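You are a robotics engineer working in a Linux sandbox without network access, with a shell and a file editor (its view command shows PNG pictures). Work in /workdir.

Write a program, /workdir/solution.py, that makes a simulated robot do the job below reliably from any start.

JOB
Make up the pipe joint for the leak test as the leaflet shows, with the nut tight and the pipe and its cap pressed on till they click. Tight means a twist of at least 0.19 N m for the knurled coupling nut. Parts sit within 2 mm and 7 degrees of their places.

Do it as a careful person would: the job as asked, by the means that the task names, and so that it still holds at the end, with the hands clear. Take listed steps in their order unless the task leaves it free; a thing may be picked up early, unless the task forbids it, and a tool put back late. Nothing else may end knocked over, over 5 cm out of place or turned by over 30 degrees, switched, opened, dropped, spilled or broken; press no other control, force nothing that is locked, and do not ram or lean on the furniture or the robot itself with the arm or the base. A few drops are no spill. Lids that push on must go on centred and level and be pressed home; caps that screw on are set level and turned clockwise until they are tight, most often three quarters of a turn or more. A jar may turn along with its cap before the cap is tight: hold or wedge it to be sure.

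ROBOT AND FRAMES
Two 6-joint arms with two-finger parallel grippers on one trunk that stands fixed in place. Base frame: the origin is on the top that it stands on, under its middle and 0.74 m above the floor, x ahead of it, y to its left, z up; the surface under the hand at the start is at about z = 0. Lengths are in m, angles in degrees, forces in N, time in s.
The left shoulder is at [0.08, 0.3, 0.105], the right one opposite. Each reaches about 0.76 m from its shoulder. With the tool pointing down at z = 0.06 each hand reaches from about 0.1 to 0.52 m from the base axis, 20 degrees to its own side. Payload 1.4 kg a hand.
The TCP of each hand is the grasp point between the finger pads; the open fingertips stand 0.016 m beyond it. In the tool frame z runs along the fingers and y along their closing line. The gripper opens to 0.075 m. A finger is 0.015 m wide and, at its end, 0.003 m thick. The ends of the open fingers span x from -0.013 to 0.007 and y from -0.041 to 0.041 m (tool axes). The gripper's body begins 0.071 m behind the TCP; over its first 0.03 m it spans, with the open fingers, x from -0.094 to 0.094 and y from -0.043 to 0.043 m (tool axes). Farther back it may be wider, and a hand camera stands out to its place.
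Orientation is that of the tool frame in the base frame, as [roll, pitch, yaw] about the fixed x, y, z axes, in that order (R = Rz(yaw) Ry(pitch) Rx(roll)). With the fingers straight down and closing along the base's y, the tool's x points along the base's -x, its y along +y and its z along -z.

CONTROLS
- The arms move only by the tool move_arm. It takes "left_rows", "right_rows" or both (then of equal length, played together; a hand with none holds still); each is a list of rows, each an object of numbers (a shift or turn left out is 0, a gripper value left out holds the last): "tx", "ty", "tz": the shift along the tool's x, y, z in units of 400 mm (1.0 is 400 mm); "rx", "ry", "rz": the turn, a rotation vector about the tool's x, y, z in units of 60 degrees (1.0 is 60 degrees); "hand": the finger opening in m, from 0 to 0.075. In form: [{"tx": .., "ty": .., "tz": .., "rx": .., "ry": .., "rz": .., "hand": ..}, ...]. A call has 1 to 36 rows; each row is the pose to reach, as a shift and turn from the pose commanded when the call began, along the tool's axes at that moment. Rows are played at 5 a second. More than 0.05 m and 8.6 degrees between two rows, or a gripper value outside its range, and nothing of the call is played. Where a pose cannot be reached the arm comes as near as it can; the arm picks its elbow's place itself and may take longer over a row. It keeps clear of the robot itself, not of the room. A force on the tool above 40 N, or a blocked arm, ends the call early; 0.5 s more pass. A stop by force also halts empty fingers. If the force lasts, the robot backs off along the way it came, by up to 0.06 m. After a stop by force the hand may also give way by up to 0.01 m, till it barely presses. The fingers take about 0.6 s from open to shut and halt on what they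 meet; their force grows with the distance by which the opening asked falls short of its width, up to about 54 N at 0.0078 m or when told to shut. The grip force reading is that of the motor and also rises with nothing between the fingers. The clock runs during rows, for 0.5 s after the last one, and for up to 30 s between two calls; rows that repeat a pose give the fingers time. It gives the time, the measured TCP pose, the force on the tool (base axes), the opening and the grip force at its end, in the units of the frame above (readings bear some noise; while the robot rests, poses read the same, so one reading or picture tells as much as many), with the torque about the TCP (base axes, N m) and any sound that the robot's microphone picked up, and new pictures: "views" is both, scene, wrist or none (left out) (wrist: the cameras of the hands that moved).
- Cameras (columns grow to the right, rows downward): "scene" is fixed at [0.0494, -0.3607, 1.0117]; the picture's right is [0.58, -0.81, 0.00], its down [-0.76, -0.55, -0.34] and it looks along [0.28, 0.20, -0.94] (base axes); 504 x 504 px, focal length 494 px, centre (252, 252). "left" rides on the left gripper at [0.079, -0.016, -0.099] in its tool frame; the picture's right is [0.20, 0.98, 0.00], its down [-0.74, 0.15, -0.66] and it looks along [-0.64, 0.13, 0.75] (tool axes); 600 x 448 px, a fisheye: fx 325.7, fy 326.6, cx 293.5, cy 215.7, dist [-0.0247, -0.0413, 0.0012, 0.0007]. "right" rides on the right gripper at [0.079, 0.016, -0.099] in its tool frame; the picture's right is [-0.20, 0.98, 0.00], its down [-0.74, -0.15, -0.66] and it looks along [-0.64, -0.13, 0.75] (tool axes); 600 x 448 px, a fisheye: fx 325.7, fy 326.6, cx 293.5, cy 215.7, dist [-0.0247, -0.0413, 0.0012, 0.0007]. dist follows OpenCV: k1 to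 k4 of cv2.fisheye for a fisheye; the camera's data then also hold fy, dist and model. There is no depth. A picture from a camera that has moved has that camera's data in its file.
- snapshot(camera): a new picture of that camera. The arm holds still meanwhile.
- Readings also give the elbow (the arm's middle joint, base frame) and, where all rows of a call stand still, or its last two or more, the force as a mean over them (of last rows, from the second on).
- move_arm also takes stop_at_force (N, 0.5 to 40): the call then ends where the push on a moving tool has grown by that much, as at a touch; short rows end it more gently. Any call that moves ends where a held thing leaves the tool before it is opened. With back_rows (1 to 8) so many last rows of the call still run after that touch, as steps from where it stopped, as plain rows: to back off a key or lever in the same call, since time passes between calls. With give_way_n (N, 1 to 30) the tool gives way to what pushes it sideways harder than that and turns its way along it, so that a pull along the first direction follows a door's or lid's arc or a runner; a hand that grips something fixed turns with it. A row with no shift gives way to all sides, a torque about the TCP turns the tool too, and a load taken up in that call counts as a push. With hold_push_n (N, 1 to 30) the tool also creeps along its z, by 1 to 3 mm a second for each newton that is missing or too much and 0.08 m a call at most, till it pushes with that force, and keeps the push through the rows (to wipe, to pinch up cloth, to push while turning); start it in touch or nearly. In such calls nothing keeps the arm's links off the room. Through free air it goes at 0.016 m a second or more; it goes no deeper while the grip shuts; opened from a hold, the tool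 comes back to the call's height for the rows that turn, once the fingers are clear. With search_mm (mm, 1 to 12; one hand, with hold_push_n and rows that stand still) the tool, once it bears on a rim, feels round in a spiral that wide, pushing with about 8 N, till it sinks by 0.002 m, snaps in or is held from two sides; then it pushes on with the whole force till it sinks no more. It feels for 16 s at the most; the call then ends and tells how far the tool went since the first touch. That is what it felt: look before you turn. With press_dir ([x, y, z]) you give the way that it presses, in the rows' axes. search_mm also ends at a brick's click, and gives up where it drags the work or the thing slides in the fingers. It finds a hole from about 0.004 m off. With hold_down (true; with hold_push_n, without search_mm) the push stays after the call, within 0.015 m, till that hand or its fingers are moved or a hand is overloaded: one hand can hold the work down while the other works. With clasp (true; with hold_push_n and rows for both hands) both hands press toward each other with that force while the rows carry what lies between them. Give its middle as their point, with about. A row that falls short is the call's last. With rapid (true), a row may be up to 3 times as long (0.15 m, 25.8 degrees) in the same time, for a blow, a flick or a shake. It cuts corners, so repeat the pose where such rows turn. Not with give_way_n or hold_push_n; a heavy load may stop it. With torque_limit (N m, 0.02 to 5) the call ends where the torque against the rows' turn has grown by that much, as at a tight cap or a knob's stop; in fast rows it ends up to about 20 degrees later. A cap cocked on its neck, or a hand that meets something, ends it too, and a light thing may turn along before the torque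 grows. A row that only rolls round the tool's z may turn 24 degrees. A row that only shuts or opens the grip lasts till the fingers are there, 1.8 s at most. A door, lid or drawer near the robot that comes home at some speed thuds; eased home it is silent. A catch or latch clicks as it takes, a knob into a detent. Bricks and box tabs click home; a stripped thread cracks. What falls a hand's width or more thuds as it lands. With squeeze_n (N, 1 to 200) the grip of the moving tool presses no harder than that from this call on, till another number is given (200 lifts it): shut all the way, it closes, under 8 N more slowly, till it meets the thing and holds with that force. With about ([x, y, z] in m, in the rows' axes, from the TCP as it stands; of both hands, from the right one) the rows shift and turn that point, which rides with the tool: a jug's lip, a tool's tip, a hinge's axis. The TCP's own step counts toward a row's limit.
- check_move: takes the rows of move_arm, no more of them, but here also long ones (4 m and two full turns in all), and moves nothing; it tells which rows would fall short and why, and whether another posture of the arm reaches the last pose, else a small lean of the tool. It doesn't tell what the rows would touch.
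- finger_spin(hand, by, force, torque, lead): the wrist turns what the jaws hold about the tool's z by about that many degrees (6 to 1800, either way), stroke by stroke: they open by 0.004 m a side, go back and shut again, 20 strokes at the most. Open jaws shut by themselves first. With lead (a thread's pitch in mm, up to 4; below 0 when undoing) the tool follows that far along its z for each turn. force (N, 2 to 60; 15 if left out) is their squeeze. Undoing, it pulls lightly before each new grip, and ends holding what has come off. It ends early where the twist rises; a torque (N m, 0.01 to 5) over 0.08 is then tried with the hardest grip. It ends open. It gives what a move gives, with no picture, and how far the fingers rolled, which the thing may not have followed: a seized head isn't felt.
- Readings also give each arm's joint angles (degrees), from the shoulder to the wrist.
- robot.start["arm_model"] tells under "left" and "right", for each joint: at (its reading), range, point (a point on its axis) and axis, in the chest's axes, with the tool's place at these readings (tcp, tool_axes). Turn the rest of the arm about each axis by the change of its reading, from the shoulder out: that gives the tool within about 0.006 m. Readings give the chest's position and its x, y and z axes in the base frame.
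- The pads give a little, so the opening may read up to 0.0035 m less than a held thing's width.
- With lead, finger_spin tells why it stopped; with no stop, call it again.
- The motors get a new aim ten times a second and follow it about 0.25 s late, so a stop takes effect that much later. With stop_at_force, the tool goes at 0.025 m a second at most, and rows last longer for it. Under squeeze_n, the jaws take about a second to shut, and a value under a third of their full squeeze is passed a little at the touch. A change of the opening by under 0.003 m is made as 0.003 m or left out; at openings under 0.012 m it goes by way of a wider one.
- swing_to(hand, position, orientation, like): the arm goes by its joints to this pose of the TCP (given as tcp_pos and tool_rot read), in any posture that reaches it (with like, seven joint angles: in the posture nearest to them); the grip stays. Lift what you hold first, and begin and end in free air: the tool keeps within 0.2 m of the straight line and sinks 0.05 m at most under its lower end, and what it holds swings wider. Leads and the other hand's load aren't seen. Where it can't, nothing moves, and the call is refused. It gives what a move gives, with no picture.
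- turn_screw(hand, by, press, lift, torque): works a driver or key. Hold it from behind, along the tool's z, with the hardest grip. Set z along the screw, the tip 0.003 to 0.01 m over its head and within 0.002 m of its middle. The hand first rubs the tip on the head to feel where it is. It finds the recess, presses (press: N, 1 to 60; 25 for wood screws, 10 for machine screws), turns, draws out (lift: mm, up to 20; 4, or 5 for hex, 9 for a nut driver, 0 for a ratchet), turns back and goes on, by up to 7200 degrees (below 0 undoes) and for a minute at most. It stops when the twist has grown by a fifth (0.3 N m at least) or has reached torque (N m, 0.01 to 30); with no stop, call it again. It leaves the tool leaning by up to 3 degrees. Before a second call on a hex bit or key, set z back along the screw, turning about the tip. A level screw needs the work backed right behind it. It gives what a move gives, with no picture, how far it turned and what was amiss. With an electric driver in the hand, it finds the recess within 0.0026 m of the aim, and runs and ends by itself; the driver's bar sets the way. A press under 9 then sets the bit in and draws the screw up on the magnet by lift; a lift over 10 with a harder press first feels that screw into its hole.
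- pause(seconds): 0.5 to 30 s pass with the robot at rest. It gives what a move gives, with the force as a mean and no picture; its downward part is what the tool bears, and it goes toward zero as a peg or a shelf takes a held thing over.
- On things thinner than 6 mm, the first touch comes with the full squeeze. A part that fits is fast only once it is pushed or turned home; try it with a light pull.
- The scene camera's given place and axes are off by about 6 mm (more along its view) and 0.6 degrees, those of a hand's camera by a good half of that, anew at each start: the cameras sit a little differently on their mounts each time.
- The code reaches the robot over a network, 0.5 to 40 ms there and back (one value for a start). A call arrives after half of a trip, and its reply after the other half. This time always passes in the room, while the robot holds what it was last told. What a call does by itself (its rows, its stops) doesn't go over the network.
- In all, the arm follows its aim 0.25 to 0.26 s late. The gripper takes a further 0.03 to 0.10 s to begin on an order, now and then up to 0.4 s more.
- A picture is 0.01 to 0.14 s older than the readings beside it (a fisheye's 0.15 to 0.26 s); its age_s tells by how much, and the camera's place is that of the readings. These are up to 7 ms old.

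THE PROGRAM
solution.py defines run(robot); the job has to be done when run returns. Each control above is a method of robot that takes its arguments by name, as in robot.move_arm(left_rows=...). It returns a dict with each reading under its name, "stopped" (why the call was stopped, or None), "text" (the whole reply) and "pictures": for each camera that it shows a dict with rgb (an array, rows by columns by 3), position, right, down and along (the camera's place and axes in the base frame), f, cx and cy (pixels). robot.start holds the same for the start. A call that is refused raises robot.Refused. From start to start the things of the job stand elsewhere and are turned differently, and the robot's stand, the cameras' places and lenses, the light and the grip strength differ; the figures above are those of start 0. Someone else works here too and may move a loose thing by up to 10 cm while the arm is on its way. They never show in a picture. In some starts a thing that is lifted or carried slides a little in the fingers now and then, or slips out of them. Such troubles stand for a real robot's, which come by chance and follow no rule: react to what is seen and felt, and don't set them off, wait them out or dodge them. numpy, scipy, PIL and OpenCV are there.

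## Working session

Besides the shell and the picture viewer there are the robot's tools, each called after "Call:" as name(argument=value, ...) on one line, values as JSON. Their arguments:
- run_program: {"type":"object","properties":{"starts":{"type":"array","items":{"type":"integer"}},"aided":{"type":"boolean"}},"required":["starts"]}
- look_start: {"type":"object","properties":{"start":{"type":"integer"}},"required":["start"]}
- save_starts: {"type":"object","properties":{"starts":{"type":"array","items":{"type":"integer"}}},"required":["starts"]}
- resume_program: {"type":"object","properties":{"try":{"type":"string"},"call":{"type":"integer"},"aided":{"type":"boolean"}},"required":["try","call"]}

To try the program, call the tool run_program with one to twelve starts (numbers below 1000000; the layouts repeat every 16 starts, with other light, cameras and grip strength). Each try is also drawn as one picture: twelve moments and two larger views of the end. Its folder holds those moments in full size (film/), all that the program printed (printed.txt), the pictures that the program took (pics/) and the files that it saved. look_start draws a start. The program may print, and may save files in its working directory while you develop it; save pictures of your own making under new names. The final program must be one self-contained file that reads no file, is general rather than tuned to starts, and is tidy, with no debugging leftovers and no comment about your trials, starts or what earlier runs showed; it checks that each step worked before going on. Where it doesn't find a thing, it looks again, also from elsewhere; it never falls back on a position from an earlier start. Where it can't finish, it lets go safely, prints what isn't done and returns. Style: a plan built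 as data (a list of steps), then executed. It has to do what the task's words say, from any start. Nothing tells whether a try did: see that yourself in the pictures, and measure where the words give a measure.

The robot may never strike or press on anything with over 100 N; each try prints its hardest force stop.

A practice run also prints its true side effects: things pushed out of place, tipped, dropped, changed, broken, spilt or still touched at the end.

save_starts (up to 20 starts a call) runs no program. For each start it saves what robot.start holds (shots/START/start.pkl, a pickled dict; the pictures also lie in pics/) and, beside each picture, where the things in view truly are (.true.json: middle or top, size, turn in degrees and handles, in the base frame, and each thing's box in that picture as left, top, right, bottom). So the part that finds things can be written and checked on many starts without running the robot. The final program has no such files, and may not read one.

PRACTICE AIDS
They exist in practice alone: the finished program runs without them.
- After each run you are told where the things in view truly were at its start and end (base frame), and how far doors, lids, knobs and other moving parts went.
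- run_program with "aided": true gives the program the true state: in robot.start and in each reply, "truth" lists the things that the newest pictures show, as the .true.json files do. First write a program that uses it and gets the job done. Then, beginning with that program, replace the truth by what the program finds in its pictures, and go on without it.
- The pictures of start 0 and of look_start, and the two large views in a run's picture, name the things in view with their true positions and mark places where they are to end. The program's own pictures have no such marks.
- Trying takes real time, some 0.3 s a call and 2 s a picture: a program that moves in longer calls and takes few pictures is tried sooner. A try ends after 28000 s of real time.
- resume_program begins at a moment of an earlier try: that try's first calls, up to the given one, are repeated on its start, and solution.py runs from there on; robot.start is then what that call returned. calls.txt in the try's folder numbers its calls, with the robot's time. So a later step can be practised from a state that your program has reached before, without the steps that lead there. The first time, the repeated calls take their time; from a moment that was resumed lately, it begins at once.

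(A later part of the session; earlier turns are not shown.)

```bash
cd /workdir; cat src/f_scene.py src/g_job.py
```

```text
# ---------------------------------------------------------------- finding the things

REACHES = (12, 8, 5, 3, 2, 2)
RING_SEATS = np.array([[x, y, 0] for x in (-40, 40) for y in (-45, 45)]) * MM
PIPE_MARK = 0.0707
LEAST_MATCH = {"stand": 0.55, "thrust ring": 0.45}
# The slants (degrees) at which a part may come to rest after a fall.
FALLEN = {"pipe": (90,), "thrust ring": (90,), "grip ring": (90, 180), "nut": (90, 180), "liner": (90, 180),
          "cap": (90, 140), "seal": (30, 90)}
# From this slant on, a part is taken to lean on something.
LEANING = 10
# The leaflet leans back behind the stand: how far behind its foot is at the least, and how far it spreads sideways.
LEAFLET_FOOT, LEAFLET_SPREAD = 0.125, 0.26


class Scene:
    """The things by name, kept in step with the pictures."""

    def __init__(self, hand):
        self.hand, self.belief = hand, hand.belief
        self.things = {}
        self.fingertips = []
        self.shot = self.view = None

    def __getitem__(self, name):
        return self.things[name]

    def __contains__(self, name):
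        return name in self.things

    def put(self, name, thing):
        self.drop(name)
        self.things[name] = thing
        return thing

    def drop(self, name):
        """Forgets where a thing is; what earlier pictures of it tell about the arm is kept."""
        thing = self.things.pop(name, None)
        if thing in self.belief.things and sum(thing in shot.sightings for shot in self.belief.shots) < 2:
            self.belief.things.remove(thing)

    def loosen(self, names, doubt):
        for name in names:
            if name in self and not self[name].held:
                self.put(name, Thing(self[name].kind, self[name].pose, doubt))

    def look(self, held=False):
        """Takes a picture and fits the things to it; a held thing only if asked to."""
        self.shot, self.view = self.hand.shot()
        if self.hand.wide and not self.fingertips:
            self.find_fingertips()
        self.refit(REACHES, held)

    def find_fingertips(self):
        """Seeks the open fingertips in the last picture; they tell how the camera truly sits on the hand."""
        tool = self.belief.tool_of(self.shot)
        trials = [Thing("fingertips", tool @ Pose(np.array(shift) * MM), spread(6, 6, 0.35, 0.35), held=True)
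                  for shift in product((-8, -3, 3, 8), repeat=3)]
        for trial in trials:
            self.view.refine(trial, (9, 6, 4, 3, 2, 2))
        best = max(trials, key=lambda trial: trial.match)
        if best.match > 0.87:
            self.belief.errors[24:27] -= (tool.inv() @ best.pose).p
            self.fingertips = [Thing("fingertips", Pose(), held=True)]

    def refit(self, reaches, held=False):
        things = [thing for thing in self.things.values() if held or not thing.held]
        hiding = [thing for thing in self.things.values() if thing not in things]
        self.belief.fit(self.shot, self.view, things + self.fingertips * self.hand.wide, reaches, hiding)

    def sees(self, name):
        """Whether the last picture shows the thing where it is thought to be."""
        return name in self and self[name].match > 0.45 and self[name].support > 15

    @property
    def pegs(self):
        return self["ring board"].pose(RING_SEATS) if "ring board" in self else np.zeros((0, 3))

    def posts(self, but=None):
        """What stands about, as rows of x, y, radius and top."""
        rows = []
        for name, thing in self.things.items():
            place = thing.pose.p
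            if name == but or thing.held:
                continue
            if name == "stand":
                rows += [(*place[:2], FITTING.radius, FITTING.height), (*place[:2], 0.08, thing.shape.plate.height)]
            elif name == "ring board":
                rows += [(*seat[:2], 0.0155, 0.024) for seat in self.pegs
                         if but not in self or np.linalg.norm((seat - self[but].pose.p)[:2]) > 0.012]
            elif isinstance(thing.shape, Turned):
                rows.append((*place[:2], thing.shape.radius, thing.shape.span(thing.pose)[1]))
        return np.array(rows).reshape(-1, 4)

    def obstacles(self, but=None):
        """The posts, with more for the leaflet and for the arm's base."""
        x, y, _ = self["stand"].pose.p
        leaflet = [(x + LEAFLET_FOOT + 0.7 * top, y + side * LEAFLET_SPREAD, 0.025, top)
                   for top in (0.04, 0.1, 0.16, 0.22) for side in np.linspace(-0.9, 0.9, 15)]
        return np.vstack([self.posts(but), leaflet, (*self.hand.chain.points[0, :2], 0.06, 0.13)])

    def ground(self, points):
        """The height of the table, or of a plate on it, under each point."""
        heights = np.zeros(len(points))
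        for thing in self.things.values():
            plate = getattr(thing.shape, "plate", thing.shape)
            if isinstance(plate, Plate):
                over = (np.abs(thing.pose.inv()(points)[:, :2]) < plate.half + 0.002).all(1)
                heights = np.maximum(heights, plate.height * over)
        return heights

    def stand_ins(self, but=None):
        placed = self.belief.in_view(self.shot, self.view, self.things.values())
        return [placed[thing] for name, thing in self.things.items() if name != but]

    def candidates(self, name, kind, middle, radius, height, doubt, stances=(Pose(),)):
        """Fits of a shape near middle in the last picture."""
        others, rough = self.stand_ins(but=name), kind in ("stand", "fitting")
        fits = [Thing(kind, pose, doubt)
                for pose in self.view.scan(kind, middle, radius, height, stances, 4 if rough else 1.5, others)]
        for fit in fits:
            self.view.refine(fit, (14, 10, 7, 5, 3, 2, 2) if rough else (5, 3, 2, 2), others)
        return fits

    def adopt(self, name, fit, pose, doubt):
        """Takes a fit in the last picture for the thing, which is expected at about that pose."""
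        thing = self.put(name, Thing(fit.kind, pose, doubt))
        self.belief.things.append(thing)
        self.shot.sightings[thing] = self.view.sight(fit, self.stand_ins(but=name), 2)
        self.belief.settle(3)
        self.refit((4, 3, 2, 2))

    def ahead(self):
        """The middle of the stretch of table that the last picture shows."""
        return self.view.on_level(self.view.centre - [0, 50], 0.0)

    def find(self, name, fallen=False):
        """Seeks a thing all over the last picture; a part that may have fallen also on its side and upside down."""
        self.drop(name)
        if name == "stand":
            self._find_stand()
        elif name.endswith("board"):
            self._find_board(name)
        else:
            self._find_part(name, FALLEN[name] if fallen else ())
        return name in self

    def _find_stand(self):
        stances = [Pose(R=turn(yaw * DEG * UP)) for yaw in range(0, 90, 6)]
        for fitting in ranked(self.candidates("stand", "fitting", self.ahead(), 0.2, 0, spread(30, 20, 5)))[:2]:
            place = fitting.pose.p
            fits = ranked(self.candidates("stand", "stand", place, 0.01, place[2], spread(30, 20, 5, 10), stances))
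            if fits and shows_well(fits[0], 60):
                return self.adopt("stand", fits[0], standing(fits[0].pose, 0), spread(100, 0.3, 0.1, 20))

    def _find_board(self, name):
        fit = Thing("board", self.view.dark_plate(SHAPES["board"], self.ahead(), 0.25), spread(30, 10, 2, 10))
        self.view.refine(fit, (14, 10, 7, 5, 3, 2, 2), self.stand_ins())
        taken = any(np.linalg.norm(thing.pose.p - fit.pose.p) < 0.13 for thing in self.things.values()
                    if thing.kind in ("board", "stand"))
        if fit.match > 0.8 and fit.support > 50 and not taken:
            self.adopt(name, fit, standing(fit.pose, 0), spread(100, 0.3, 0.1, 20))

    def _find_part(self, name, slants):
        shape = SHAPES[name]
        fits = self.candidates(name, name, self.ahead(), 0.2, 0.012, spread(20, 6, 0.5))
        if slants:
            fits += self.candidates(name, name, self.ahead(), 0.2, 0.004, spread(20, 6, 6, 8), shape.stances(slants))
        fits += [self._leaning(fit) for fit in ranked(fits)[:3]]
        for fit in ranked(fits):
            if shows_well(fit, 25) and self._plausible(fit):
                if slant(fit.pose) < LEANING:
                    return self.adopt(name, fit, standing(fit.pose, 0.012), spread(100, 6, 0.3))
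                if name == "pipe" and slant(fit.pose) > 45:
                    end_for_end = fit.pose @ Pose(shape.height * UP, np.diag([1, -1, -1]))
                    fit = fit.at(max(fit.pose, end_for_end, key=self._mark))
                resting = fit.pose.shifted((0.004 - shape.span(fit.pose)[0]) * UP)
                return self.adopt(name, fit, resting, spread(100, 6, 6, 10))

    def _leaning(self, fit):
        """A fit drawn anew with its slant left free; it has to match all the better for that."""
        free = Thing(fit.kind, fit.pose, spread(20, 6, 15, 15))
        self.view.refine(free, (5, 4, 3, 2, 2), self.stand_ins())
        free.match -= 0.17
        return free

    def _plausible(self, fit):
        """Whether a part could truly be where it was fitted."""
        middle, low = fit.pose(fit.shape.height / 2 * UP), fit.shape.span(fit.pose)[0]
        taken = any(np.linalg.norm((other.pose.p - middle)[:2]) < fit.shape.radius + 0.008
                    for other in self.things.values() if other.kind != "board" and not other.held)
        pale = fit.kind == "thrust ring" and not self._is_black(fit.pose)
        return -0.01 < low < 0.032 and not (taken or pale or self._on_leaflet(middle))

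    def _on_leaflet(self, point):
        """Whether the line of sight to a point meets the leaflet, whose drawings look like parts."""
        eye, foot = self.view.pose.p, self["stand"].pose.p + [LEAFLET_FOOT, 0, 0]
        side = np.interp(foot[0], [eye[0], point[0]], [eye[1], point[1]]) - foot[1]
        return point[0] > foot[0] and abs(side) < LEAFLET_SPREAD

    def _is_black(self, pose):
        """Whether a thrust ring's wall at that pose is much darker than the ground around it."""
        return self.view.tone(pose, 0.0168, 0.006) <= 0.38 * self.view.tone(pose, 0.035, 0)

    def _mark(self, pose):
        """How bright a lying pipe is where its white mark would be."""
        heights = PIPE_MARK + np.linspace(-4, 4, 9)[:, None] * MM
        uv = self.view.project(pose(heights * UP) + SHAPES["pipe"].radius * UP)
        return self.view.read(uv[None], np.array([LIGHT])).max()


def standing(pose, height):
    return Pose(np.r_[pose.p[:2], height], aligning(pose.axis, UP) @ pose.R)


def ranked(fits):
    return sorted(fits, key=lambda fit: -fit.support * fit.match / (fit.support + 15))


def shows_well(thing, support):
    return thing.match > LEAST_MATCH.get(thing.kind, 0.65) and thing.support > support


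# ---------------------------------------------------------------- finding the parts and picking them up

class Part:
    """How a part is held: its width, and the height on it that comes to lie depth beyond the TCP; all in mm.

    Its axis lies midway between the fingers, or aside by so much.
    """

    def __init__(self, board, width, height, depth, aside=0):
        self.board = board
        self.width, self.height, self.depth, self.aside = np.array([width, height, depth, aside]) * MM
        self.room = min(WIDE, self.width + 0.014)


PARTS = {
    "pipe": Part("coupling board", 25, 100, 4),
    "nut": Part("coupling board", 54, 24, 9),
    "cap": Part("coupling board", 38.8, 22, 5),
    "seal": Part("ring board", 34, 3, 4.5),
    "grip ring": Part("ring board", 34.4, 2, 5),
    "liner": Part("ring board", 24.4, 26, 11),
    "thrust ring": Part("ring board", 33.7, 6, 15),
}
# The seal can only be pinched from outside while a peg fills it; where it lies free, it is taken by its wall.
SEAL_PINCH, SEAL_WALL = 0.033, Part("ring board", 6, 3, 15, aside=-14)
# Where the hand goes to look: heading, distance from the arm's base, height and tilt.
LOOKOUTS = {
    "stand": [(17, 0.22, 0.2, 12), (-5, 0.22, 0.2, 12), (40, 0.24, 0.2, 12), (15, 0.3, 0.2, 20)],
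    "ring board": [(51, 0.31, 0.2, 15), (58, 0.35, 0.18, 18), (43, 0.36, 0.19, 18), (68, 0.3, 0.2, 15),
                   (33, 0.3, 0.2, 15), (50, 0.44, 0.18, 28), (50, 0.22, 0.2, 12)],
    "coupling board": [(-28, 0.23, 0.2, 12), (-36, 0.26, 0.2, 15), (-18, 0.27, 0.2, 15), (-50, 0.25, 0.2, 15),
                       (-5, 0.24, 0.2, 12), (-28, 0.36, 0.2, 22)],
}
SOCKET_TOP, PIPE_TOP = 0.085, 0.160
BOARD_TOP = SHAPES["board"].height
# The most that the tool may lean (degrees) with its fingertips near the table.
LOW_TILT = 38
# Points on a finger and on the gripper's body, in the tool frame.
TIP = 0.018
FINGER = np.array([(x, y, z) for z, back, y in ((18, -13, 3), (8, -20, 5), (-2, -26, 7), (-12, -33, 9), (-40, -48, 25))
                   for x in np.linspace(back, 7, 4) for y in (0, y)]) * MM
BODY = np.array([(x, y, z) for z, half in ((-71, 94), (-100, 94), (-140, 40), (-190, 40))
                 for x in np.linspace(-half, half, 11) for y in (-43, -15, 15, 43)]) * MM


def gap(points, posts):
    """The least distance between points and upright posts."""
    across = np.linalg.norm(points[:, None, :2] - posts[:, :2], axis=-1) - posts[:, 2]
    return np.maximum(across, points[:, 2:] - posts[:, 3]).min(initial=1.0)


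class Picker:
    """Finds parts, picks them up and carries them."""

    def __init__(self, robot):
        self.hand = Hand(robot)
        self.scene = Scene(self.hand)
        self.done = []  # the steps done, each named after its thing
        self.part = self.held = self.pinch = None
        self.left_at = {}  # where to look first for a part that is no longer in its place

    # ---- getting about

    def underside(self, tool):
        """How high the held part's lowest point is with the tool at that pose."""
        return SHAPES[self.held].span(tool @ self.scene[self.held].pose)[0]

    def raised(self, poses):
        """The poses, each lifted till the hand and what it holds are clear of all that stands near it."""
        posts = self.scene.posts()
        lowest = 0.02 if "stand" in self.scene else PIPE_TOP if "pipe" in self.done else SOCKET_TOP
        for pose in poses:
            hang = max(TIP, pose.p[2] - self.underside(pose)) if self.held else TIP
            near = np.maximum(np.linalg.norm(pose.p[:2] - posts[:, :2], axis=1) - posts[:, 2] - 0.1, 0)
            floor = (posts[:, 3] - 1.2 * near).max(initial=lowest) + hang + 0.014
            yield pose.shifted(max(0, floor - pose.p[2]) * UP)

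    def travel(self, goal):
        """Goes to a pose, over whatever stands in the way."""
        start = self.hand.tool
        self.hand.move(*self.raised([start] + between(start, goal, 0.03)), goal)

    def lookout(self, heading, distance, height, tilt):
        base = self.hand.chain.points[0] * [1, 1, 0]
        return Pose(base + turn(heading * DEG * UP) @ [distance, 0, height], facing(heading, tilt))
< truncated lines 311-328 >
..., 0.17, 15))
                if scene.sees(name) or scene.find(name, fallen=True):
                    self.left_at[name] = self.grip_point(name)
                    return True
        return False

    def survey(self, name):
        """Finds a part's board afresh, with all that is still on it; says whether the part is among that."""
        scene, board = self.scene, PARTS[name].board
        names = [board] + [n for n, part in PARTS.items() if part.board == board and n not in self.done]
        for n in names:
            scene.drop(n)
        for count, lookout in enumerate(LOOKOUTS[board]):
            self.look_from(self.lookout(*lookout))
            for n in names:
                if n not in scene or (scene[n].support > 5 and scene[n].match < 0.4):
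                    scene.find(n)
            if name in scene and count >= (1 if all(n in scene for n in names) else 2):
                break
        return name in scene

    def locate(self, name):
        """Looks for a part where it was left, then on its board, then everywhere else."""
        near = [self.beside(self.left_at[name], back, 0.2, 12, swing)
                for back, swing in ((0.05, 0), (0.05, 35), (0.05, -35), (-0.03, 0))] if name in self.left_at else []
        everywhere = [self.lookout(*lookout) for lookouts in LOOKOUTS.values() for lookout in lookouts]
        if not (self.search(name, near) or self.survey(name) or self.search(name, everywhere)):
            raise Trouble(f"the {name} was not found")

    # ---- picking up

    def grip_point(self, name):
        """Where a part is to be held; one that is upside down, by its middle."""
        thing = self.scene[name]
        return thing.pose((thing.shape.height / 2 if slant(thing.pose) > 120 else PARTS[name].height) * UP)

    def gripping(self, point, swing, tilt):
        """The tool's pose for holding the part at that point."""
        R = facing(self.hand.heading_of(point) + swing, tilt)
        return Pose(point - R @ [0, self.part.aside, self.part.depth], R)

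    def grasp_pose(self, name, swing, tilt):
        """The tool's pose for taking a part, with the fingertips clear of what is under them."""
        point = self.grip_point(name)
        pose = self.gripping(point, swing, tilt)
        if self.part is SEAL_WALL:
            pose = hinge(point, rotvec(aligning(UP, self.scene[name].pose.axis))) @ pose
        fingers = pose(self.fingers)
        floor = np.maximum(self.scene.ground(fingers), BOARD_TOP * (self.lowest(name) > BOARD_TOP / 2))
        clear = 2.4 if name != "seal" else 1.6 if point[2] > floor.max() + 0.008 else -0.4
        return pose.shifted(max(0, (floor + clear * MM - fingers[:, 2]).max()) * UP)

    def lowest(self, name):
        return SHAPES[name].span(self.scene[name].pose)[0]

    def seal_grip(self, failures):
        """How to take the seal; where it leans on something, the two ways take turns."""
        scene, pose = self.scene, self.scene["seal"].pose
        if slant(pose) < LEANING:
            free = self.lowest("seal") < scene.ground(pose.p[None])[0] + 0.007
        else:
            on_peg = (np.linalg.norm((scene.pegs - pose.p)[:, :2], axis=1) < 0.02).any()
            free = slant(pose) < 55 and on_peg == failures % 2
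        return SEAL_WALL if free else PARTS["seal"]

    @property
    def fingers(self):
        """Points on both fingers, opened for the part and shut on it."""
        return np.vstack([(FINGER + [0, opening / 2, 0]) * [1, side, 1]
                          for opening in (self.part.room, self.part.width) for side in (-1, 1)])

    @property
    def soft(self):
        """Whether the part is only pinched, so that the fingers cannot feel it."""
        return self.part is PARTS["seal"]

    def miss(self, pose):
        """By how many mm the arm falls short of a pose."""
        return self.hand.reading_at(pose, margin=4 * DEG)[2] / MM

    def grips(self, name):
        """The swings and tilts with which a part may be taken, each with what speaks against it."""
        pose = self.scene[name].pose
        if slant(pose) < LEANING or self.part is SEAL_WALL:
            most = 135 if self.part is SEAL_WALL else 75
            mouth = self.scene["stand"].pose(((SOCKET_TOP if name == "pipe" else PIPE_TOP) + 0.012) * UP)
            for tilt in range(15, 46, 5):
                above = self.miss(self.gripping(mouth + self.part.height * UP, 0, tilt))
                yield from ((swing, tilt, above + tilt / 10) for swing in range(-most, most + 1, 15))
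        elif slant(pose) > 180 - LEANING:
            yield from ((swing, LOW_TILT, 0) for swing in range(-75, 76, 15))
        else:
            along = np.degrees(np.arctan2(*pose.axis[1::-1])) - self.hand.heading_of(self.grip_point(name))
            for tilt, cost in ((LOW_TILT, 0), (30, 3), (15, 12), (0, 12), (-15, 12), (-30, 14)):
                yield (along + 180) % 360 - 180, -tilt, cost
                yield along % 360 - 180, tilt, cost

    def choose_grip(self, name, tried):
        """The swing and tilt that keep the hand clear of other things and within its reach."""
        obstacles, fingers, options = self.scene.obstacles(but=name), self.fingers, []
        for swing, tilt, cost in self.grips(name):
            pose = self.grasp_pose(name, swing, tilt)
            body = pose(BODY)
            room = min(gap(np.vstack([body, pose(fingers)]), obstacles), (body[:, 2] - self.scene.ground(body)).min())
            held_off = self.scene.ground(pose(fingers[fingers[:, 2] > 0])).max() - self.lowest(name) - 0.003
            if self.part is SEAL_WALL:
                held_off = 3 * (pose.inv()(self.grip_point(name))[2] - self.part.depth)
            tight = max(0, 0.007 - room) + max(0, held_off)
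            repeats = sum(abs(swing - other) < 20 for other in tried)
            options.append((cost + abs(swing) / 25 + tight / MM + 3 * repeats, swing, tilt))
        best = (np.inf,)
        for cost, swing, tilt in sorted(options):
            if cost < best[0]:
                miss = self.miss(self.grasp_pose(name, swing, tilt).shifted(0.03 * UP))
                best = min(best, (cost + 3 * miss, swing, tilt))
        return best[1:]

    def straddle(self, name, swing, tilt):
        """Brings the open fingers down around a part; says whether it is between them."""
        hand, scene = self.hand, self.scene
        top = SHAPES[name].span(scene[name].pose)[1] - self.grip_point(name)[2] + 0.02
        self.travel(self.grasp_pose(name, swing, tilt).shifted((top + 0.02) * UP))
        scene.look()
        if not scene.sees(name):
            return False
        hand.ease(self.grasp_pose(name, swing, tilt).shifted(top * UP), step=0.008, opening=self.part.room)
        scene.look()
        lag = hand.lag
        for within in (0.8, 0.8, 1.2, 1.8, 2.5):
            if not scene.sees(name):
                break
            hand.ease(self.grasp_pose(name, swing, tilt), step=0.004)
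            scene.look()
            miss = self.grasp_pose(name, swing, tilt).minus(hand.tool)
            if np.abs(miss[:3] * [1, 1, 0.7]).max() < within * MM:
                return scene.sees(name)
            if miss[2] < -2.5 * MM and hand.force[2] > 2:
                break
        hand.lag = lag
        return False

    def take_along(self, name):
        """From now on the part is thought to lie squarely between the fingers."""
        local = self.hand.tool.inv() @ self.scene[name].pose
        axis, (x, _, z) = unit(local.axis * [1, 0, 1]), local(self.part.height * UP)
        self.held = name
        self.pinch = Pose([x, self.part.aside, z], np.c_[np.cross([0, 1, 0], axis), [0, 1, 0], axis])
        foot = Pose(self.pinch.p - axis * self.part.height, aligning(local.axis, axis) @ local.R)
        self.scene.put(name, self.in_hand(foot))

    def in_hand(self, local, tool=Pose()):
        """The held part as it lay at local, give or take a slide along its axis and a pivot between the pads."""
        height = self.part.height * UP
        local = local.shifted(-self.pinch.inv()(local(height))[0] * self.pinch.R[:, 0])
        doubt = np.r_[np.array([0.12, 0.3, 1.5]) * MM, np.array([0.5, 1.5, 0.5]) * DEG]
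        return Thing(self.held, tool @ local, doubt, True, tool @ Pose(local(height), self.pinch.R))

    def look_at_held(self):
        """Looks anew at how the part lies in the fingers; says whether it is still there."""
        scene, name = self.scene, self.held
        thing = scene.put(name, self.in_hand(scene[name].pose))
        scene.look(held=True)
        if thing.match < (0.55 if name == "seal" else 0.7):
            tool, others = self.hand.belief.tool_of(scene.shot), scene.stand_ins(but=name)
            trials = [self.in_hand((hinge(thing.pose(self.part.height * UP), [0, pivot * DEG, 0]) @ thing.pose)
                                   .shifted(slide * MM * self.pinch.axis), tool)
                      for slide in range(-18, 7, 3) for pivot in range(-24, 25, 4)]
            for trial in trials:
                scene.view.refine(trial, (3, 2, 2), others)
            best = max(trials, key=lambda trial: trial.match * trial.support)
            if best.match * best.support > 1.15 * thing.match * thing.support:
                thing = scene.put(name, self.in_hand(tool.inv() @ best.pose))
                scene.refit((3, 2, 2), held=True)
        return thing.match > 0.4 and self.depth < TIP + 2 * MM if self.soft else self.hand.holds(self.part.width)

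    @property
    def depth(self):
        """How far beyond the TCP the held part lies."""
        return self.scene[self.held].pose(self.part.height * UP)[2]

    def pinch_seal(self):
        """Pinches the soft seal so lightly that it stays round and does not clamp a peg inside it."""
        hand = self.hand
        hand.grip(0.031)
        pegged = hand.squeeze > 5
        pinch = hand.opening + 0.4 * MM if pegged else SEAL_PINCH
        for _ in range(8):
            hand.grip(0.0375, rows=2)
            hand.grip(pinch, rows=3)
            excess = (hand.squeeze - 1.175) / 0.725 if pegged else (SEAL_PINCH - hand.opening) / (0.35 * MM)
            if abs(excess) < 1:
                break
            pinch += 0.2 * MM * np.sign(excess)

    def lift_seal(self):
        """Draws the pinched seal up; lowers it again if it has slid towards the fingertips."""
        hand = self.hand
        self.pinch_seal()
        self.take_along("seal")
        low = hand.command
        hand.play(between(low, low.shifted(0.022 * UP), 0.002) + [low.shifted(0.022 * UP)])
        if hand.stopped or not self.look_at_held():
            return False
        slid = self.depth > self.pinch.p[2] + 5.5 * MM
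        if slid:
            hand.play(between(hand.command, low, 0.004))
        return not slid

    def lift(self, name):
        """Shuts the fingers on a part and lifts it clear; says whether it came along."""
        hand = self.hand
        if self.soft:
            return self.lift_seal()
        hand.grip(0)
        if not hand.holds(self.part.width):
            return False
        self.take_along(name)
        hand.ease(hand.tool.shifted(0.026 * UP), step=0.003, shake=2)
        return self.look_at_held()

    def pick(self, name):
        """Takes a part so that it can go onto the joint; one that has fallen over is first stood up."""
        hand, scene, tried = self.hand, self.scene, []
        for _ in range(8):
            if name not in scene:
                self.locate(name)
            self.part = self.seal_grip(len(tried)) if name == "seal" else PARTS[name]
            swing, tilt = self.choose_grip(name, tried)
            if self.straddle(name, swing, tilt):
                scene.loosen([n for n in scene.things if n not in self.done + [name]], spread(2, 0.5, 0.2, 1))
                if self.lift(name):
                    if self.handy:
                        return
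                    self.set_down()
                    continue
                self.left_at[name] = hand.tool.p
            tried.append(swing)
            self.held = None
            scene.drop(name)
            hand.grip(self.part.room)
            self.back_off()
        raise Trouble(f"the {name} could not be picked up")

    def back_off(self):
        self.hand.move(self.hand.tool.shifted(0.03 * UP), step=0.01)
        self.hand.grip(WIDE)

    # ---- setting down

    def let_go(self):
        name, self.held = self.held, None
        self.left_at[name] = self.hand.tool.p
        self.hand.grip(min(WIDE, self.part.width + 0.012))
        self.scene.drop(name)

    @property
    def held_tilt(self):
        """The tool's tilt at which the held part is upright."""
        axis = self.scene[self.held].pose.axis
        return float(np.degrees(np.arctan2(-axis[0], -axis[2])))

    @property
    def handy(self):
        """Whether the held part lies so in the fingers that it can go onto the joint."""
        return 4 < self.held_tilt < 50 and (self.held == "seal" or self.depth > self.part.depth - 6 * MM)

    def free_spot(self):
        """A place on the table that is clear of all things, well away from the joint and easy to reach."""
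        things = [thing for thing in self.scene.things.values() if not thing.held]

        def merit(spot):
            room = min(np.linalg.norm((thing.pose.p - spot)[:2]) - thing.shape.radius for thing in things)
            return min(room, 0.02) + 0.2 * min(np.linalg.norm(spot - self.scene["stand"].pose.p), 0.18)

        return max((self.lookout(heading, distance, 0, 0).p for distance in (0.28, 0.25, 0.22)
                    for heading in range(-10, 70, 5)), key=merit)

    def set_down(self):
        """Stands the held part on the table; where the hand cannot lean so far, lays it down for a better grip."""
        spot, obstacles, local = self.free_spot(), self.scene.obstacles(), self.scene[self.held].pose
        most, spare = (66, 3) if self.held == "pipe" else (LOW_TILT, 24)
        lying = abs(self.held_tilt) > most + spare
        tilt = np.clip(self.held_tilt - lying * 90 * np.sign(self.held_tilt), -most, most)
        options = []
        for swing in range(-120, 121, 15):
            R = facing(self.hand.heading_of(spot) + swing, tilt)
            pose = Pose(spot - R @ local(SHAPES[self.held].height / 2 * UP) * [1, 1, 0], R)
            pose = pose.shifted(-min(self.underside(pose), pose(FINGER)[:, 2].min()) * UP)
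            cost = angle_between(R @ local.axis, spot - self.scene["stand"].pose.p) / 5 if lying else abs(swing) / 25
            tight = max(0, 0.02 - gap(pose(BODY), obstacles)) / MM
            options.append((cost + tight + 3 * self.miss(pose.shifted(0.03 * UP)), swing, pose))
        pose = min(options)[2]
        self.travel(pose.shifted(0.025 * UP))
        if self.hand.holds(self.part.width):
            self.scene.look()
            self.hand.ease(pose.shifted(-MM * UP), free=False)
        self.let_go()
        self.back_off()
```

```bash
cd /workdir; cat src/c_vision.py src/d_belief.py
```

```text
# ---------------------------------------------------------------- pictures

class Thing:
    """A shape at a pose: in the base frame, or in the tool frame while it is held.

    It was expected at its first pose, give or take doubt (six standard deviations, in the frame about).
    """

    def __init__(self, kind, pose, doubt=spread(0.001, 0.001, 0.001), held=False, about=None):
        self.kind, self.shape, self.held = kind, SHAPES[kind], held
        self.pose = self.expected = pose
        about = about or Pose(pose.p)
        self.firmness = twice(about.R.T) @ lever(about.p - pose.p) / np.asarray(doubt)[:, None]
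        self.match = self.support = 0.0

    def at(self, pose):
        return Thing(self.kind, pose)

    def may_hide(self, other, eye):
        if isinstance(self.shape, (Plate, Fingertips)):
            return False
        middles = [t.pose(t.shape.height / 2 * UP) - eye for t in (self, other)]
        sizes = [np.hypot(t.shape.radius, t.shape.height / 2) for t in (self, other)] / np.linalg.norm(middles, axis=1)
        return angle_between(*middles) * DEG < np.arcsin(np.minimum(sizes, 1)).sum()

    def hides(self, points, eye):
        back = self.pose.inv()
        return self.shape.hides(back(points), back(eye))


class View:
    """One picture, its lens and the pose of its camera (x right, y down, z along the view)."""

    def __init__(self, picture):
        self.rgb = np.asarray(picture["rgb"])
        self.pose = Pose(picture["position"], from_axes([picture["right"], picture["down"], picture["along"]]))
        self.focal = np.array([picture["f"], picture.get("fy", picture["f"])], float)
        self.centre = np.array([picture["cx"], picture["cy"]], float)
        self.dist = np.array(picture["dist"], float) if picture.get("model") == "fisheye" else None
        self.size = np.array(self.rgb.shape[1::-1])
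        v, u = np.indices(self.rgb.shape[:2])
        self.rim = (np.hypot(u - self.centre[0], v - self.centre[1]) > 285).astype(np.uint8)
        self.hand, self.blind = np.zeros_like(self.rim), self.rim
        self.maps, self._gradients = self._channel_maps(), {}

    def _channel_maps(self):
        """The picture, white-balanced and levelled on its bright greys, in each colour channel."""
        rgb = self.rgb.astype(np.float32)
        sample = rgb[::4, ::4].reshape(-1, 3)
        sample = sample[sample.max(1) < 250]
        level = sample.mean(1)
        white = np.median(sample[level >= np.percentile(level, 65)], 0)
        self.colour = (rgb / white * (white.mean() / max(white.mean(), 150.0))).astype(np.float32)
        return np.stack([self.colour ** g @ w for w, g in zip(CHANNELS, GAMMAS)], -1)

    def _bend(self, theta):
        t2, k = theta * theta, self.dist
        return 1 + t2 * (k[0] + t2 * (k[1] + t2 * (k[2] + t2 * k[3])))

    def pixels(self, local):
        if self.dist is None:
            return local[..., :2] / np.maximum(local[..., 2:], 1e-6) * self.focal + self.centre
        r = np.maximum(np.hypot(local[..., 0], local[..., 1]), 1e-12)
        theta = np.minimum(np.arctan2(r, local[..., 2]), 1.4)
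        return local[..., :2] * (theta * self._bend(theta) / r)[..., None] * self.focal + self.centre

    def project(self, points):
        return self.pixels((np.asarray(points, float) - self.pose.p) @ self.pose.R)

    def rays(self, uv):
        m = (np.asarray(uv, float) - self.centre) / self.focal
        if self.dist is None:
            return unit(np.concatenate([m, np.ones_like(m[..., :1])], -1)) @ self.pose.R.T
        d = np.maximum(np.linalg.norm(m, axis=-1, keepdims=True), 1e-12)
        theta = d
        for _ in range(10):
            theta = np.minimum(d / self._bend(theta), 1.4)
        return np.concatenate([m * np.sin(theta) / d, np.cos(theta)], -1) @ self.pose.R.T

    def on_level(self, uv, z):
        rays = self.rays(uv)
        return self.pose.p + rays * (z - self.pose.p[2]) / np.minimum(rays[..., 2:], -1e-3)

    def blind_to_hand(self, opening, mount):
        """Marks the pixels that the gripper covers."""
        self.hand = np.zeros_like(self.rim)
        for side in (-1, 1):
            for hull in FINGER_HULLS:
                corners = (hull + [0, opening / 2, 0]) * [1, side, 1]
                pixels = np.round(self.pixels(mount.inv()(corners))).astype(np.int32)
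                cv2.fillConvexPoly(self.hand, cv2.convexHull(pixels), 1)
        self.hand[int(self.centre[1]) + 120:] = 1
        self.hand = cv2.dilate(self.hand, np.ones((13, 13), np.uint8))
        self.blind = self.rim | self.hand

    def shows(self, uv, margin=3):
        inside = ((uv >= margin) & (uv <= self.size - 1 - margin)).all(-1)
        at = np.clip(np.round(uv), 0, self.size - 1).astype(int)
        return inside & (self.blind[at[..., 1], at[..., 0]] == 0)

    def read(self, uv, channel):
        """Interpolated values at uv (points, samples, 2), each point in its own channel."""
        x = np.clip(uv[..., 0], 0, self.size[0] - 1.001)
        y = np.clip(uv[..., 1], 0, self.size[1] - 1.001)
        i, j = x.astype(int), y.astype(int)
        x, y, c, m = x - i, y - j, channel[:, None], self.maps
        upper, lower = (m[row, i, c] * (1 - x) + m[row, i + 1, c] * x for row in (j, j + 1))
        return upper * (1 - y) + lower * y

    def tone(self, pose, radius, height):
        """The brightness of the darker part of a circle about a pose's axis."""
        uv = self.project(pose(circle(radius, height, 48)))
        uv = np.round(uv[self.shows(uv)]).astype(int)
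        return float(np.percentile(self.colour[uv[:, 1], uv[:, 0]].mean(1), 30)) if len(uv) else 1.0

    def outline(self, thing, others=(), spacing_px=3.0):
        """The edges of a thing that the camera can see, their pixels and their inward normals."""
        eye = self.pose.p
        spacing = spacing_px * np.linalg.norm(thing.pose.p - eye) / self.focal[0]
        edges = thing.shape.edges(thing.pose.inv()(eye), spacing).placed(thing.pose)
        uv = self.project(edges.point)
        keep = self.shows(uv)
        edges, uv = edges[keep], uv[keep]
        along = unit(self.project(edges.point + 1e-4 * edges.along) - uv)
        normal = np.c_[-along[:, 1], along[:, 0]]
        normal *= np.sign(((self.project(edges.point + 1e-4 * edges.inward) - uv) * normal).sum(1))[:, None]
        keep = np.ones(len(uv), bool)
        for other in others:
            if other is not thing and len(uv) and other.may_hide(thing, eye):
                keep &= ~other.hides(edges.point + 0.3 * MM * unit(eye - edges.point), eye)
        return edges[keep], uv[keep], normal[keep]

    def slopes(self, edges, uv, normal, reach):
        """How steeply each point's channel rises along its normal, pooled with its neighbours on the curve."""
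        offsets = np.arange(-reach - 2, reach + 2.01, 0.5)
        line = uv[:, None] + offsets[:, None] * normal[:, None]
        side = np.c_[-normal[:, 1], normal[:, 0]][:, None]
        values = sum(self.read(line + k * side, edges.channel) for k in (-1, 0, 1)) / 3
        slope = 2 * ndimage.gaussian_filter1d(values, 1.6, axis=1, order=1, mode="nearest")
        gamma = GAMMAS[edges.channel]
        light = self.read(line[:, ::2], np.full(len(uv), LIGHT)).mean(1) ** (1 / GAMMAS[LIGHT])
        slope *= self.shows(line, 1) / (gamma * np.maximum(light, 0.15) ** (gamma - 1))[:, None]
        joined = ((np.diff(edges.curve) == 0) & (np.linalg.norm(np.diff(uv, axis=0), axis=1) < 15))[:, None]
        pooled, count = slope.copy(), np.ones((len(uv), 1))
        pooled[1:] += 0.6 * joined * slope[:-1]
        pooled[:-1] += 0.6 * joined * slope[1:]
        count[1:] += 0.6 * joined
        count[:-1] += 0.6 * joined
        return offsets[3:-3], (pooled / count)[:, 3:-3]

    def find_edges(self, edges, uv, normal, reach):
        """For each point, how far along its normal the real edge lies, and how well that shows (0 to 1)."""
        offsets, slope = self.slopes(edges, uv, normal, reach)
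        left, mid, right = slope[:, :-2], slope[:, 1:-1], slope[:, 2:]
        peaks = np.where((mid >= left) & (mid > right) & (mid > 0), mid, 0)
        best = np.argmax(peaks * np.exp(-0.5 * (offsets[1:-1] / (0.7 * reach)) ** 2), 1)
        rows = np.arange(len(uv))
        a, b, c = left[rows, best], mid[rows, best], right[rows, best]
        shift = offsets[1:-1][best] + 0.25 * np.clip((a - c) / np.minimum(a - 2 * b + c, -1e-9), -1, 1)
        return shift, np.clip((peaks[rows, best] - 0.003) / 0.02, 0, 1)

    def shift_rates(self, points, normal):
        """Pixels along the normal for each metre that a point moves along x, y and z."""
        uv = self.project(points)
        return np.stack([((self.project(points + 1e-5 * e) - uv) * normal).sum(1) / 1e-5 for e in np.eye(3)], 1)

    def sight(self, thing, others, reach, held=False):
        """Measures a thing against its edges: (pose in the camera's frame, firmness, firmness times the shift seen).

        Sets the thing's match (the share of its visible outline that lies on an edge) and support (in points).
        """
        self.blind = self.rim if held else self.rim | self.hand
        edges, uv, normal = self.outline(thing, others)
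        thing.match = thing.support = 0.0
        if len(uv) < 10:
            return None
        shift, weight = self.find_edges(edges, uv, normal, reach)
        rates = self.shift_rates(edges.point, normal)
        J = np.c_[rates @ self.pose.R, np.cross(edges.point - thing.pose.p, rates) @ self.pose.R]
        curves, index = np.unique(edges.curve, return_inverse=True)
        member = np.eye(len(curves))[index]
        scale = np.linalg.norm(rates, axis=1) @ member / member.sum(0)
        bias = np.hypot(0.2, scale * np.where(curves >= PLATE_CURVES, 0.35 * MM, 0.1 * MM))
        J = np.c_[J, member]
        loose = reach / scale.mean() * np.r_[np.ones(3), np.full(3, 1 / max(thing.shape.radius, thing.shape.height))]
        prior = np.diag(np.r_[loose, bias] ** -2.0)
        step = np.zeros(J.shape[1])
        for _ in range(4):
            w = weight / (1 + ((shift - J @ step) / (reach / 3)) ** 2) / (0.35 * reach) ** 2
            H, g = J.T @ (J * w[:, None]), J.T @ (w * shift)
            step = np.linalg.solve(H + prior, g)
        thing.support = float((np.minimum(2 * weight, 1) * (np.abs(shift) < 1.2)).sum())
        thing.match = thing.support / len(uv)
        gain = np.linalg.solve((H + prior)[6:, 6:], np.c_[H[6:, :6], g[6:]])
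        values, vectors = np.linalg.eigh(H[:6, :6] - H[:6, 6:] @ gain[:, :6])
        root = np.sqrt(np.maximum(values, 1e-6))
        target = vectors.T @ (g[:6] - H[:6, 6:] @ gain[:, 6]) / root * (values > 1e-3)
        return self.pose.inv() @ thing.pose, root[:, None] * vectors.T, target

    def gradients(self, blur):
        """Each channel's slope along the columns and rows, blurred and taken against the light there."""
        if blur not in self._gradients:
            maps = cv2.GaussianBlur(self.maps, (0, 0), blur)
            light = np.maximum(maps[..., LIGHT:LIGHT + 1], 1e-6) ** (1 / GAMMAS[LIGHT])
            shown = (1 - (self.rim | self.hand))[..., None]
            level = GAMMAS * np.maximum(light, 0.15) ** (GAMMAS - 1) / (blur * shown + 1e-9)
            self._gradients[blur] = [np.gradient(maps, axis=axis) / level for axis in (1, 0)]
        return self._gradients[blur]

    def scan(self, kind, middle, radius, height, stances, blur, others, count=4):
        """Of all stances within radius of middle, the poses whose outlines follow the picture's edges best."""
        self.blind = self.rim | self.hand
        along_u, along_v = self.gradients(blur)
        cell, found = 0.04, []
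        cells = cell * np.arange(-np.ceil(radius / cell - 0.5), np.ceil(radius / cell - 0.5) + 0.5)
        for x, y in ((x, y) for x in cells for y in cells if np.hypot(x, y) < radius + 0.7 * cell):
            place = np.array([middle[0] + x, middle[1] + y, height])
            distance = np.linalg.norm(place - self.pose.p)
            if distance > SIGHT or not self.shows(self.project(place), -40):
                continue
            steps = np.linspace(-cell / 2, cell / 2, int(cell * self.focal[0] / distance / blur) + 2)
            shifts = np.stack(np.meshgrid(steps, steps), -1).reshape(-1, 2)
            for pose in (stance.shifted(place) for stance in stances):
                edges, uv, normal = self.outline(Thing(kind, pose), others, 2 + 2 * blur)
                if len(uv) < 8:
                    continue
                rates = np.stack([(self.project(edges.point + MM * e) - uv) / MM for e in np.eye(3)[:2]])
                at = np.clip(np.round(uv + np.tensordot(shifts, rates, 1)), 0, self.size - 1).astype(int)
                where = at[..., 1], at[..., 0], edges.channel
                slope = along_u[where] * normal[:, 0] + along_v[where] * normal[:, 1]
                score = np.clip(slope / CONTRAST[edges.channel], -0.5, 1).sum(1) / (len(uv) + 12)
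                found.append((score.max(), pose.shifted(np.r_[shifts[score.argmax()], 0])))
        best = []
        for _, pose in sorted(found, key=lambda f: -f[0]):
            if len(best) < count and all(np.linalg.norm(pose.minus(b) * np.repeat([1, 0.03], 3)) > 0.008 for b in best):
                best.append(pose)
        return best

    def dark_plate(self, plate, middle, radius):
        """The pose near middle at which a plate best covers what is dark, with light table around it."""
        self.blind = self.rim | self.hand
        cell = 0.005
        steps = cell * np.arange(-round(radius / cell), round(radius / cell) + 1)
        ground = np.stack(np.meshgrid(steps + middle[0], steps + middle[1], plate.height), -1)[:, :, 0]
        uv = self.project(ground)
        at = np.clip(np.round(uv), 0, self.size - 1).astype(int)
        light = cv2.blur(self.colour.mean(2), (3, 3))[at[..., 1], at[..., 0]]
        shown = self.shows(uv) & (np.linalg.norm(ground - self.pose.p, axis=-1) < SIGHT)
        dark = shown * np.clip((0.78 - light / np.percentile(np.r_[light[shown], 1], 70)) / 0.08, -1, 1)
        patch = np.stack(np.meshgrid(*[cell * np.arange(-32, 33)] * 2), -1)
        scores = []
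        for R in (turn(yaw * DEG * UP) for yaw in range(0, 180, 4)):
            outside = (np.abs(patch @ R[:2, :2]) - plate.half).max(-1)
            kernel = (outside < 0) - 2.0 * ((outside > 0) & (outside < 0.025))
            score = cv2.filter2D(dark, -1, kernel, borderType=cv2.BORDER_CONSTANT)
            scores.append((score.max(), Pose(ground.reshape(-1, 3)[score.argmax()] * [1, 1, 0], R)))
        return max(scores, key=lambda entry: entry[0])[1]

    def refine(self, thing, reaches, others=()):
        """Draws one thing onto the edges with the camera held fixed."""
        for reach in reaches:
            sighting = self.sight(thing, others, reach, thing.held)
            if sighting is None:
                return
            A = np.vstack([sighting[1] @ twice(self.pose.R.T), thing.firmness])
            b = np.r_[sighting[2], thing.firmness @ thing.expected.minus(thing.pose)]
            thing.pose = thing.pose.moved(np.linalg.lstsq(A, b, rcond=None)[0])


# ---------------------------------------------------------------- where the hand and the things truly are

JOINTS = [0, 1, 3, 4, 5, 6]
# With its elbow straighter than this, the arm sways.
LEAST_BEND = 48 * DEG
# What lies between the readings and the truth: each joint's offset, its sag under gravity (per N m)
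# and its play; the base's shift and lean; the camera's shift and turn on its mount.
ERROR_MEAN = np.r_[np.zeros(6), np.array([0, 0.1, 0.07, 0.4, 0.2, 0]) * DEG,
                   np.array([-0.15, -0.06, -0.06, -0.08, -0.08, -0.08]) * DEG,
                   np.array([0, 0, -5]) * MM, np.array([0, -0.8, 0]) * DEG, np.zeros(6)]
ERROR_DOUBT = np.r_[np.array([0.001, 1.2, 1.2, 4, 3, 4]) * DEG, np.array([0.001, 0.1, 0.1, 0.4, 0.3, 0.001]) * DEG,
                    np.full(6, 0.12 * DEG), spread(0.001, 5, 0.5), spread(3, 3, 0.35, 0.35)]
ERRORS = len(ERROR_MEAN)
SLACK = spread(0.5, 0.5, 0.15, 0.15)


class Chain:
    """The arm's six joints as its model gives them."""

    def __init__(self, model, chest):
        self.at, self.range = (np.radians(model[key])[JOINTS] for key in ("at", "range"))
        self.range[2, 0] = LEAST_BEND
        self.points = np.array(model["point"])[JOINTS] + chest
        self.axes = unit(np.array(model["axis"])[JOINTS])
        self.tool = Pose(np.array(model["tcp"]) + chest, from_axes(model["tool_axes"]))

    def frames(self, q):
        """A point on each joint's axis, the axes, and the tool."""
        link, points, axes = Pose(), [], []
        for point, axis, angle in zip(self.points, self.axes, q - self.at):
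            points.append(link(point))
            axes.append(link.R @ axis)
            link = link @ hinge(point, axis * angle)
        return np.array(points), np.array(axes), link @ self.tool

    def solve(self, goal, q, margin=2 * DEG):
        """Joint angles near q that put the tool at goal, and by how much (m) they miss; the turn gives way first."""
        weight = np.r_[1, 1, 1, 0.02, 0.02, 0.02]
        low, high = self.range[:, 0] + margin, self.range[:, 1] - margin
        for _ in range(30):
            points, axes, tool = self.frames(q)
            miss = goal.minus(tool)
            rates, free = joint_rates(points, axes, tool.p) * weight[:, None], np.ones(6, bool)
            for _ in range(2):
                used = rates * free
                step = np.linalg.solve(used.T @ used + 1e-6 * np.eye(6), used.T @ (weight * miss))
                free &= ~((q <= low) & (step < 0) | (q >= high) & (step > 0))
            before, q = q, np.clip(q + step / max(1, np.abs(step).max() / 0.3), low, high)
            if np.abs(q - before).max() < 2e-5:
                break
        return q, float(np.linalg.norm(miss * [1, 1, 1, 0.15, 0.15, 0.15]))


def joint_rates(points, axes, at):
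    return np.hstack([np.cross(axes, at - points), axes]).T


class Posture:
    """The arm at joint angles q, with the tool as it is read and the side of its play that each joint leans on."""

    def __init__(self, chain, q, lean, tool=None):
        self.q, self.lean = q, lean
        self.points, self.axes, modelled = chain.frames(q)
        self.tool = tool or modelled
        p = self.points
        centres = np.array([p[0], (p[1] + p[2]) / 2, (p[2] + p[3]) / 2, p[4], p[5], modelled([-0.04, 0, -0.09])])
        weights = -9.81 * np.array([0, 1.5, 1.0, 0.45, 0.4, 0.6])[:, None] * UP
        gravity = [np.cross(centres[i:] - p[i], weights[i:]).sum(0) @ self.axes[i] for i in range(6)]
        self.bends = np.hstack([np.eye(6), np.diag(gravity), np.diag(lean)])

    def error(self, errors):
        """Takes the tool as it is read to where it truly is."""
        total = Pose(errors[18:21], turn(errors[21:24]))
        for point, axis, angle in zip(self.points, self.axes, self.bends @ errors[:18]):
            total = total @ hinge(point, axis * angle)
        return total


class Shot:
    """What one picture told: for each thing, its pose in the camera's frame and how firmly that is known."""

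    def __init__(self, posture, slack_doubt):
        self.posture, self.slack_doubt = posture, slack_doubt
        self.slack = np.zeros(6)
        self.sightings = {}


class Belief:
    """A least-squares fit of the arm's errors and the things' poses to all pictures so far."""

    def __init__(self, mount):
        self.given_mount = mount
        self.errors = ERROR_MEAN.copy()
        self.shots, self.things, self.slot = [], [], {}

    @property
    def mount(self):
        return self.given_mount.moved(self.errors[24:])

    def tool_of(self, shot):
        return (shot.posture.error(self.errors) @ shot.posture.tool).moved(shot.slack)

    def _terms(self, shot, robust):
        """The shot's rows of the fit: the columns they use, their rates (slack last) and their misses."""
        tool, posture = self.tool_of(shot), shot.posture
        camera = tool @ self.mount
        rates = np.zeros((6, ERRORS + 6))
        rates[:, :18] = joint_rates(posture.points, posture.axes, posture.tool(self.mount.p)) @ posture.bends
        rates[:, 18:24] = lever(camera.p)
        rates[:, 24:ERRORS] = twice(tool.R)
        rates[:, ERRORS:] = lever(camera.p - tool.p)
        in_hand = np.zeros_like(rates)
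        in_hand[:, 24:ERRORS] = np.eye(6)
        things = [thing for thing in shot.sightings if thing in self.slot]
        A, b = np.zeros((6 * len(things) + 6, ERRORS + 6 * len(things) + 6)), []
        for k, thing in enumerate(things):
            seen, firmness, target = shot.sightings[thing]
            eye, eye_rates = (self.mount, in_hand) if thing.held else (camera, rates)
            miss = target - firmness @ (eye.inv() @ thing.pose).minus(seen)
            weight = (1 + miss @ miss / 16) ** -0.5 if robust else 1
            own = weight * firmness @ twice(eye.R.T)
            through_eye = -own @ lever(thing.pose.p - eye.p) @ eye_rates
            rows = slice(6 * k, 6 * k + 6)
            A[rows, :ERRORS], A[rows, -6:] = through_eye[:, :ERRORS], through_eye[:, ERRORS:]
            A[rows, ERRORS + 6 * k:ERRORS + 6 * k + 6] = own
            b.append(weight * miss)
        A[-6:, -6:] = np.diag(1 / shot.slack_doubt)
        columns = np.concatenate([np.arange(ERRORS)] + [self.slot[thing] + np.arange(6) for thing in things])
        return columns, A, np.concatenate(b + [-shot.slack / shot.slack_doubt])

    def _add(self, H, g, shot, robust):
        """Adds the shot to the normal equations with its slack eliminated; returns how to get that back."""
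        columns, A, b = self._terms(shot, robust)
        N, n = A.T @ A, A.T @ b
        gain = np.linalg.solve(N[-6:, -6:], np.c_[N[-6:, :-6], n[-6:]])
        H[np.ix_(columns, columns)] += N[:-6, :-6] - N[:-6, -6:] @ gain[:, :-1]
        g[columns] += n[:-6] - N[:-6, -6:] @ gain[:, -1]
        return lambda step: gain[:, -1] - gain[:, :-1] @ step[columns]

    def _past(self):
        self.slot = {thing: ERRORS + 6 * k for k, thing in enumerate(self.things)}
        size = ERRORS + 6 * len(self.things)
        H, g = np.zeros((size, size)), np.zeros(size)
        H[:ERRORS, :ERRORS] = np.diag(ERROR_DOUBT ** -2.0)
        g[:ERRORS] = (ERROR_MEAN - self.errors) / ERROR_DOUBT ** 2
        for thing, i in self.slot.items():
            block = thing.firmness.T @ thing.firmness
            H[i:i + 6, i:i + 6] = block
            g[i:i + 6] = block @ thing.expected.minus(thing.pose)
        return H, g, [(shot, self._add(H, g, shot, True)) for shot in self.shots]

    def _step(self, step):
        self.errors = self.errors + step[:ERRORS]
        for thing, i in self.slot.items():
            thing.pose = thing.pose.moved(step[i:i + 6])

    def settle(self, rounds=1):
        for _ in range(rounds):
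            H, g, slacks = self._past()
            step = np.linalg.solve(H, g)
            self._step(step)
            for shot, slack_step in slacks:
                shot.slack = shot.slack + slack_step(step)

    def in_view(self, shot, view, things):
        """Sets the view's camera, and returns a stand-in for each thing at its place in the base frame."""
        tool = self.tool_of(shot)
        view.pose = tool @ self.mount
        return {thing: thing.at(tool @ thing.pose if thing.held else thing.pose) for thing in things}

    def fit(self, shot, view, things, reaches, hiding=()):
        """Draws the things' outlines onto the picture's edges, seeking these over ever fewer pixels."""
        if shot in self.shots:
            self.shots.remove(shot)
        self.things += [thing for thing in things if thing not in self.things]
        past, pull, _ = self._past()
        for reach in reaches:
            placed = self.in_view(shot, view, list(things) + list(hiding))
            shot.sightings = {}
            for thing in things:
                own_reach = min(reach, 3) if thing.held else reach
                sighting = view.sight(placed[thing], placed.values(), own_reach, thing.held)
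                thing.match, thing.support = placed[thing].match, placed[thing].support
                if sighting and (reach > 3 or thing.match > 0.3):
                    shot.sightings[thing] = sighting
            H, g = past.copy(), pull.copy()
            slack_step = self._add(H, g, shot, False)
            step = np.linalg.solve(H, g)
            pull = pull - past @ step
            self._step(step)
            shot.slack = shot.slack + slack_step(step)
        self.shots.append(shot)
        self.settle()
        self.in_view(shot, view, ())
```

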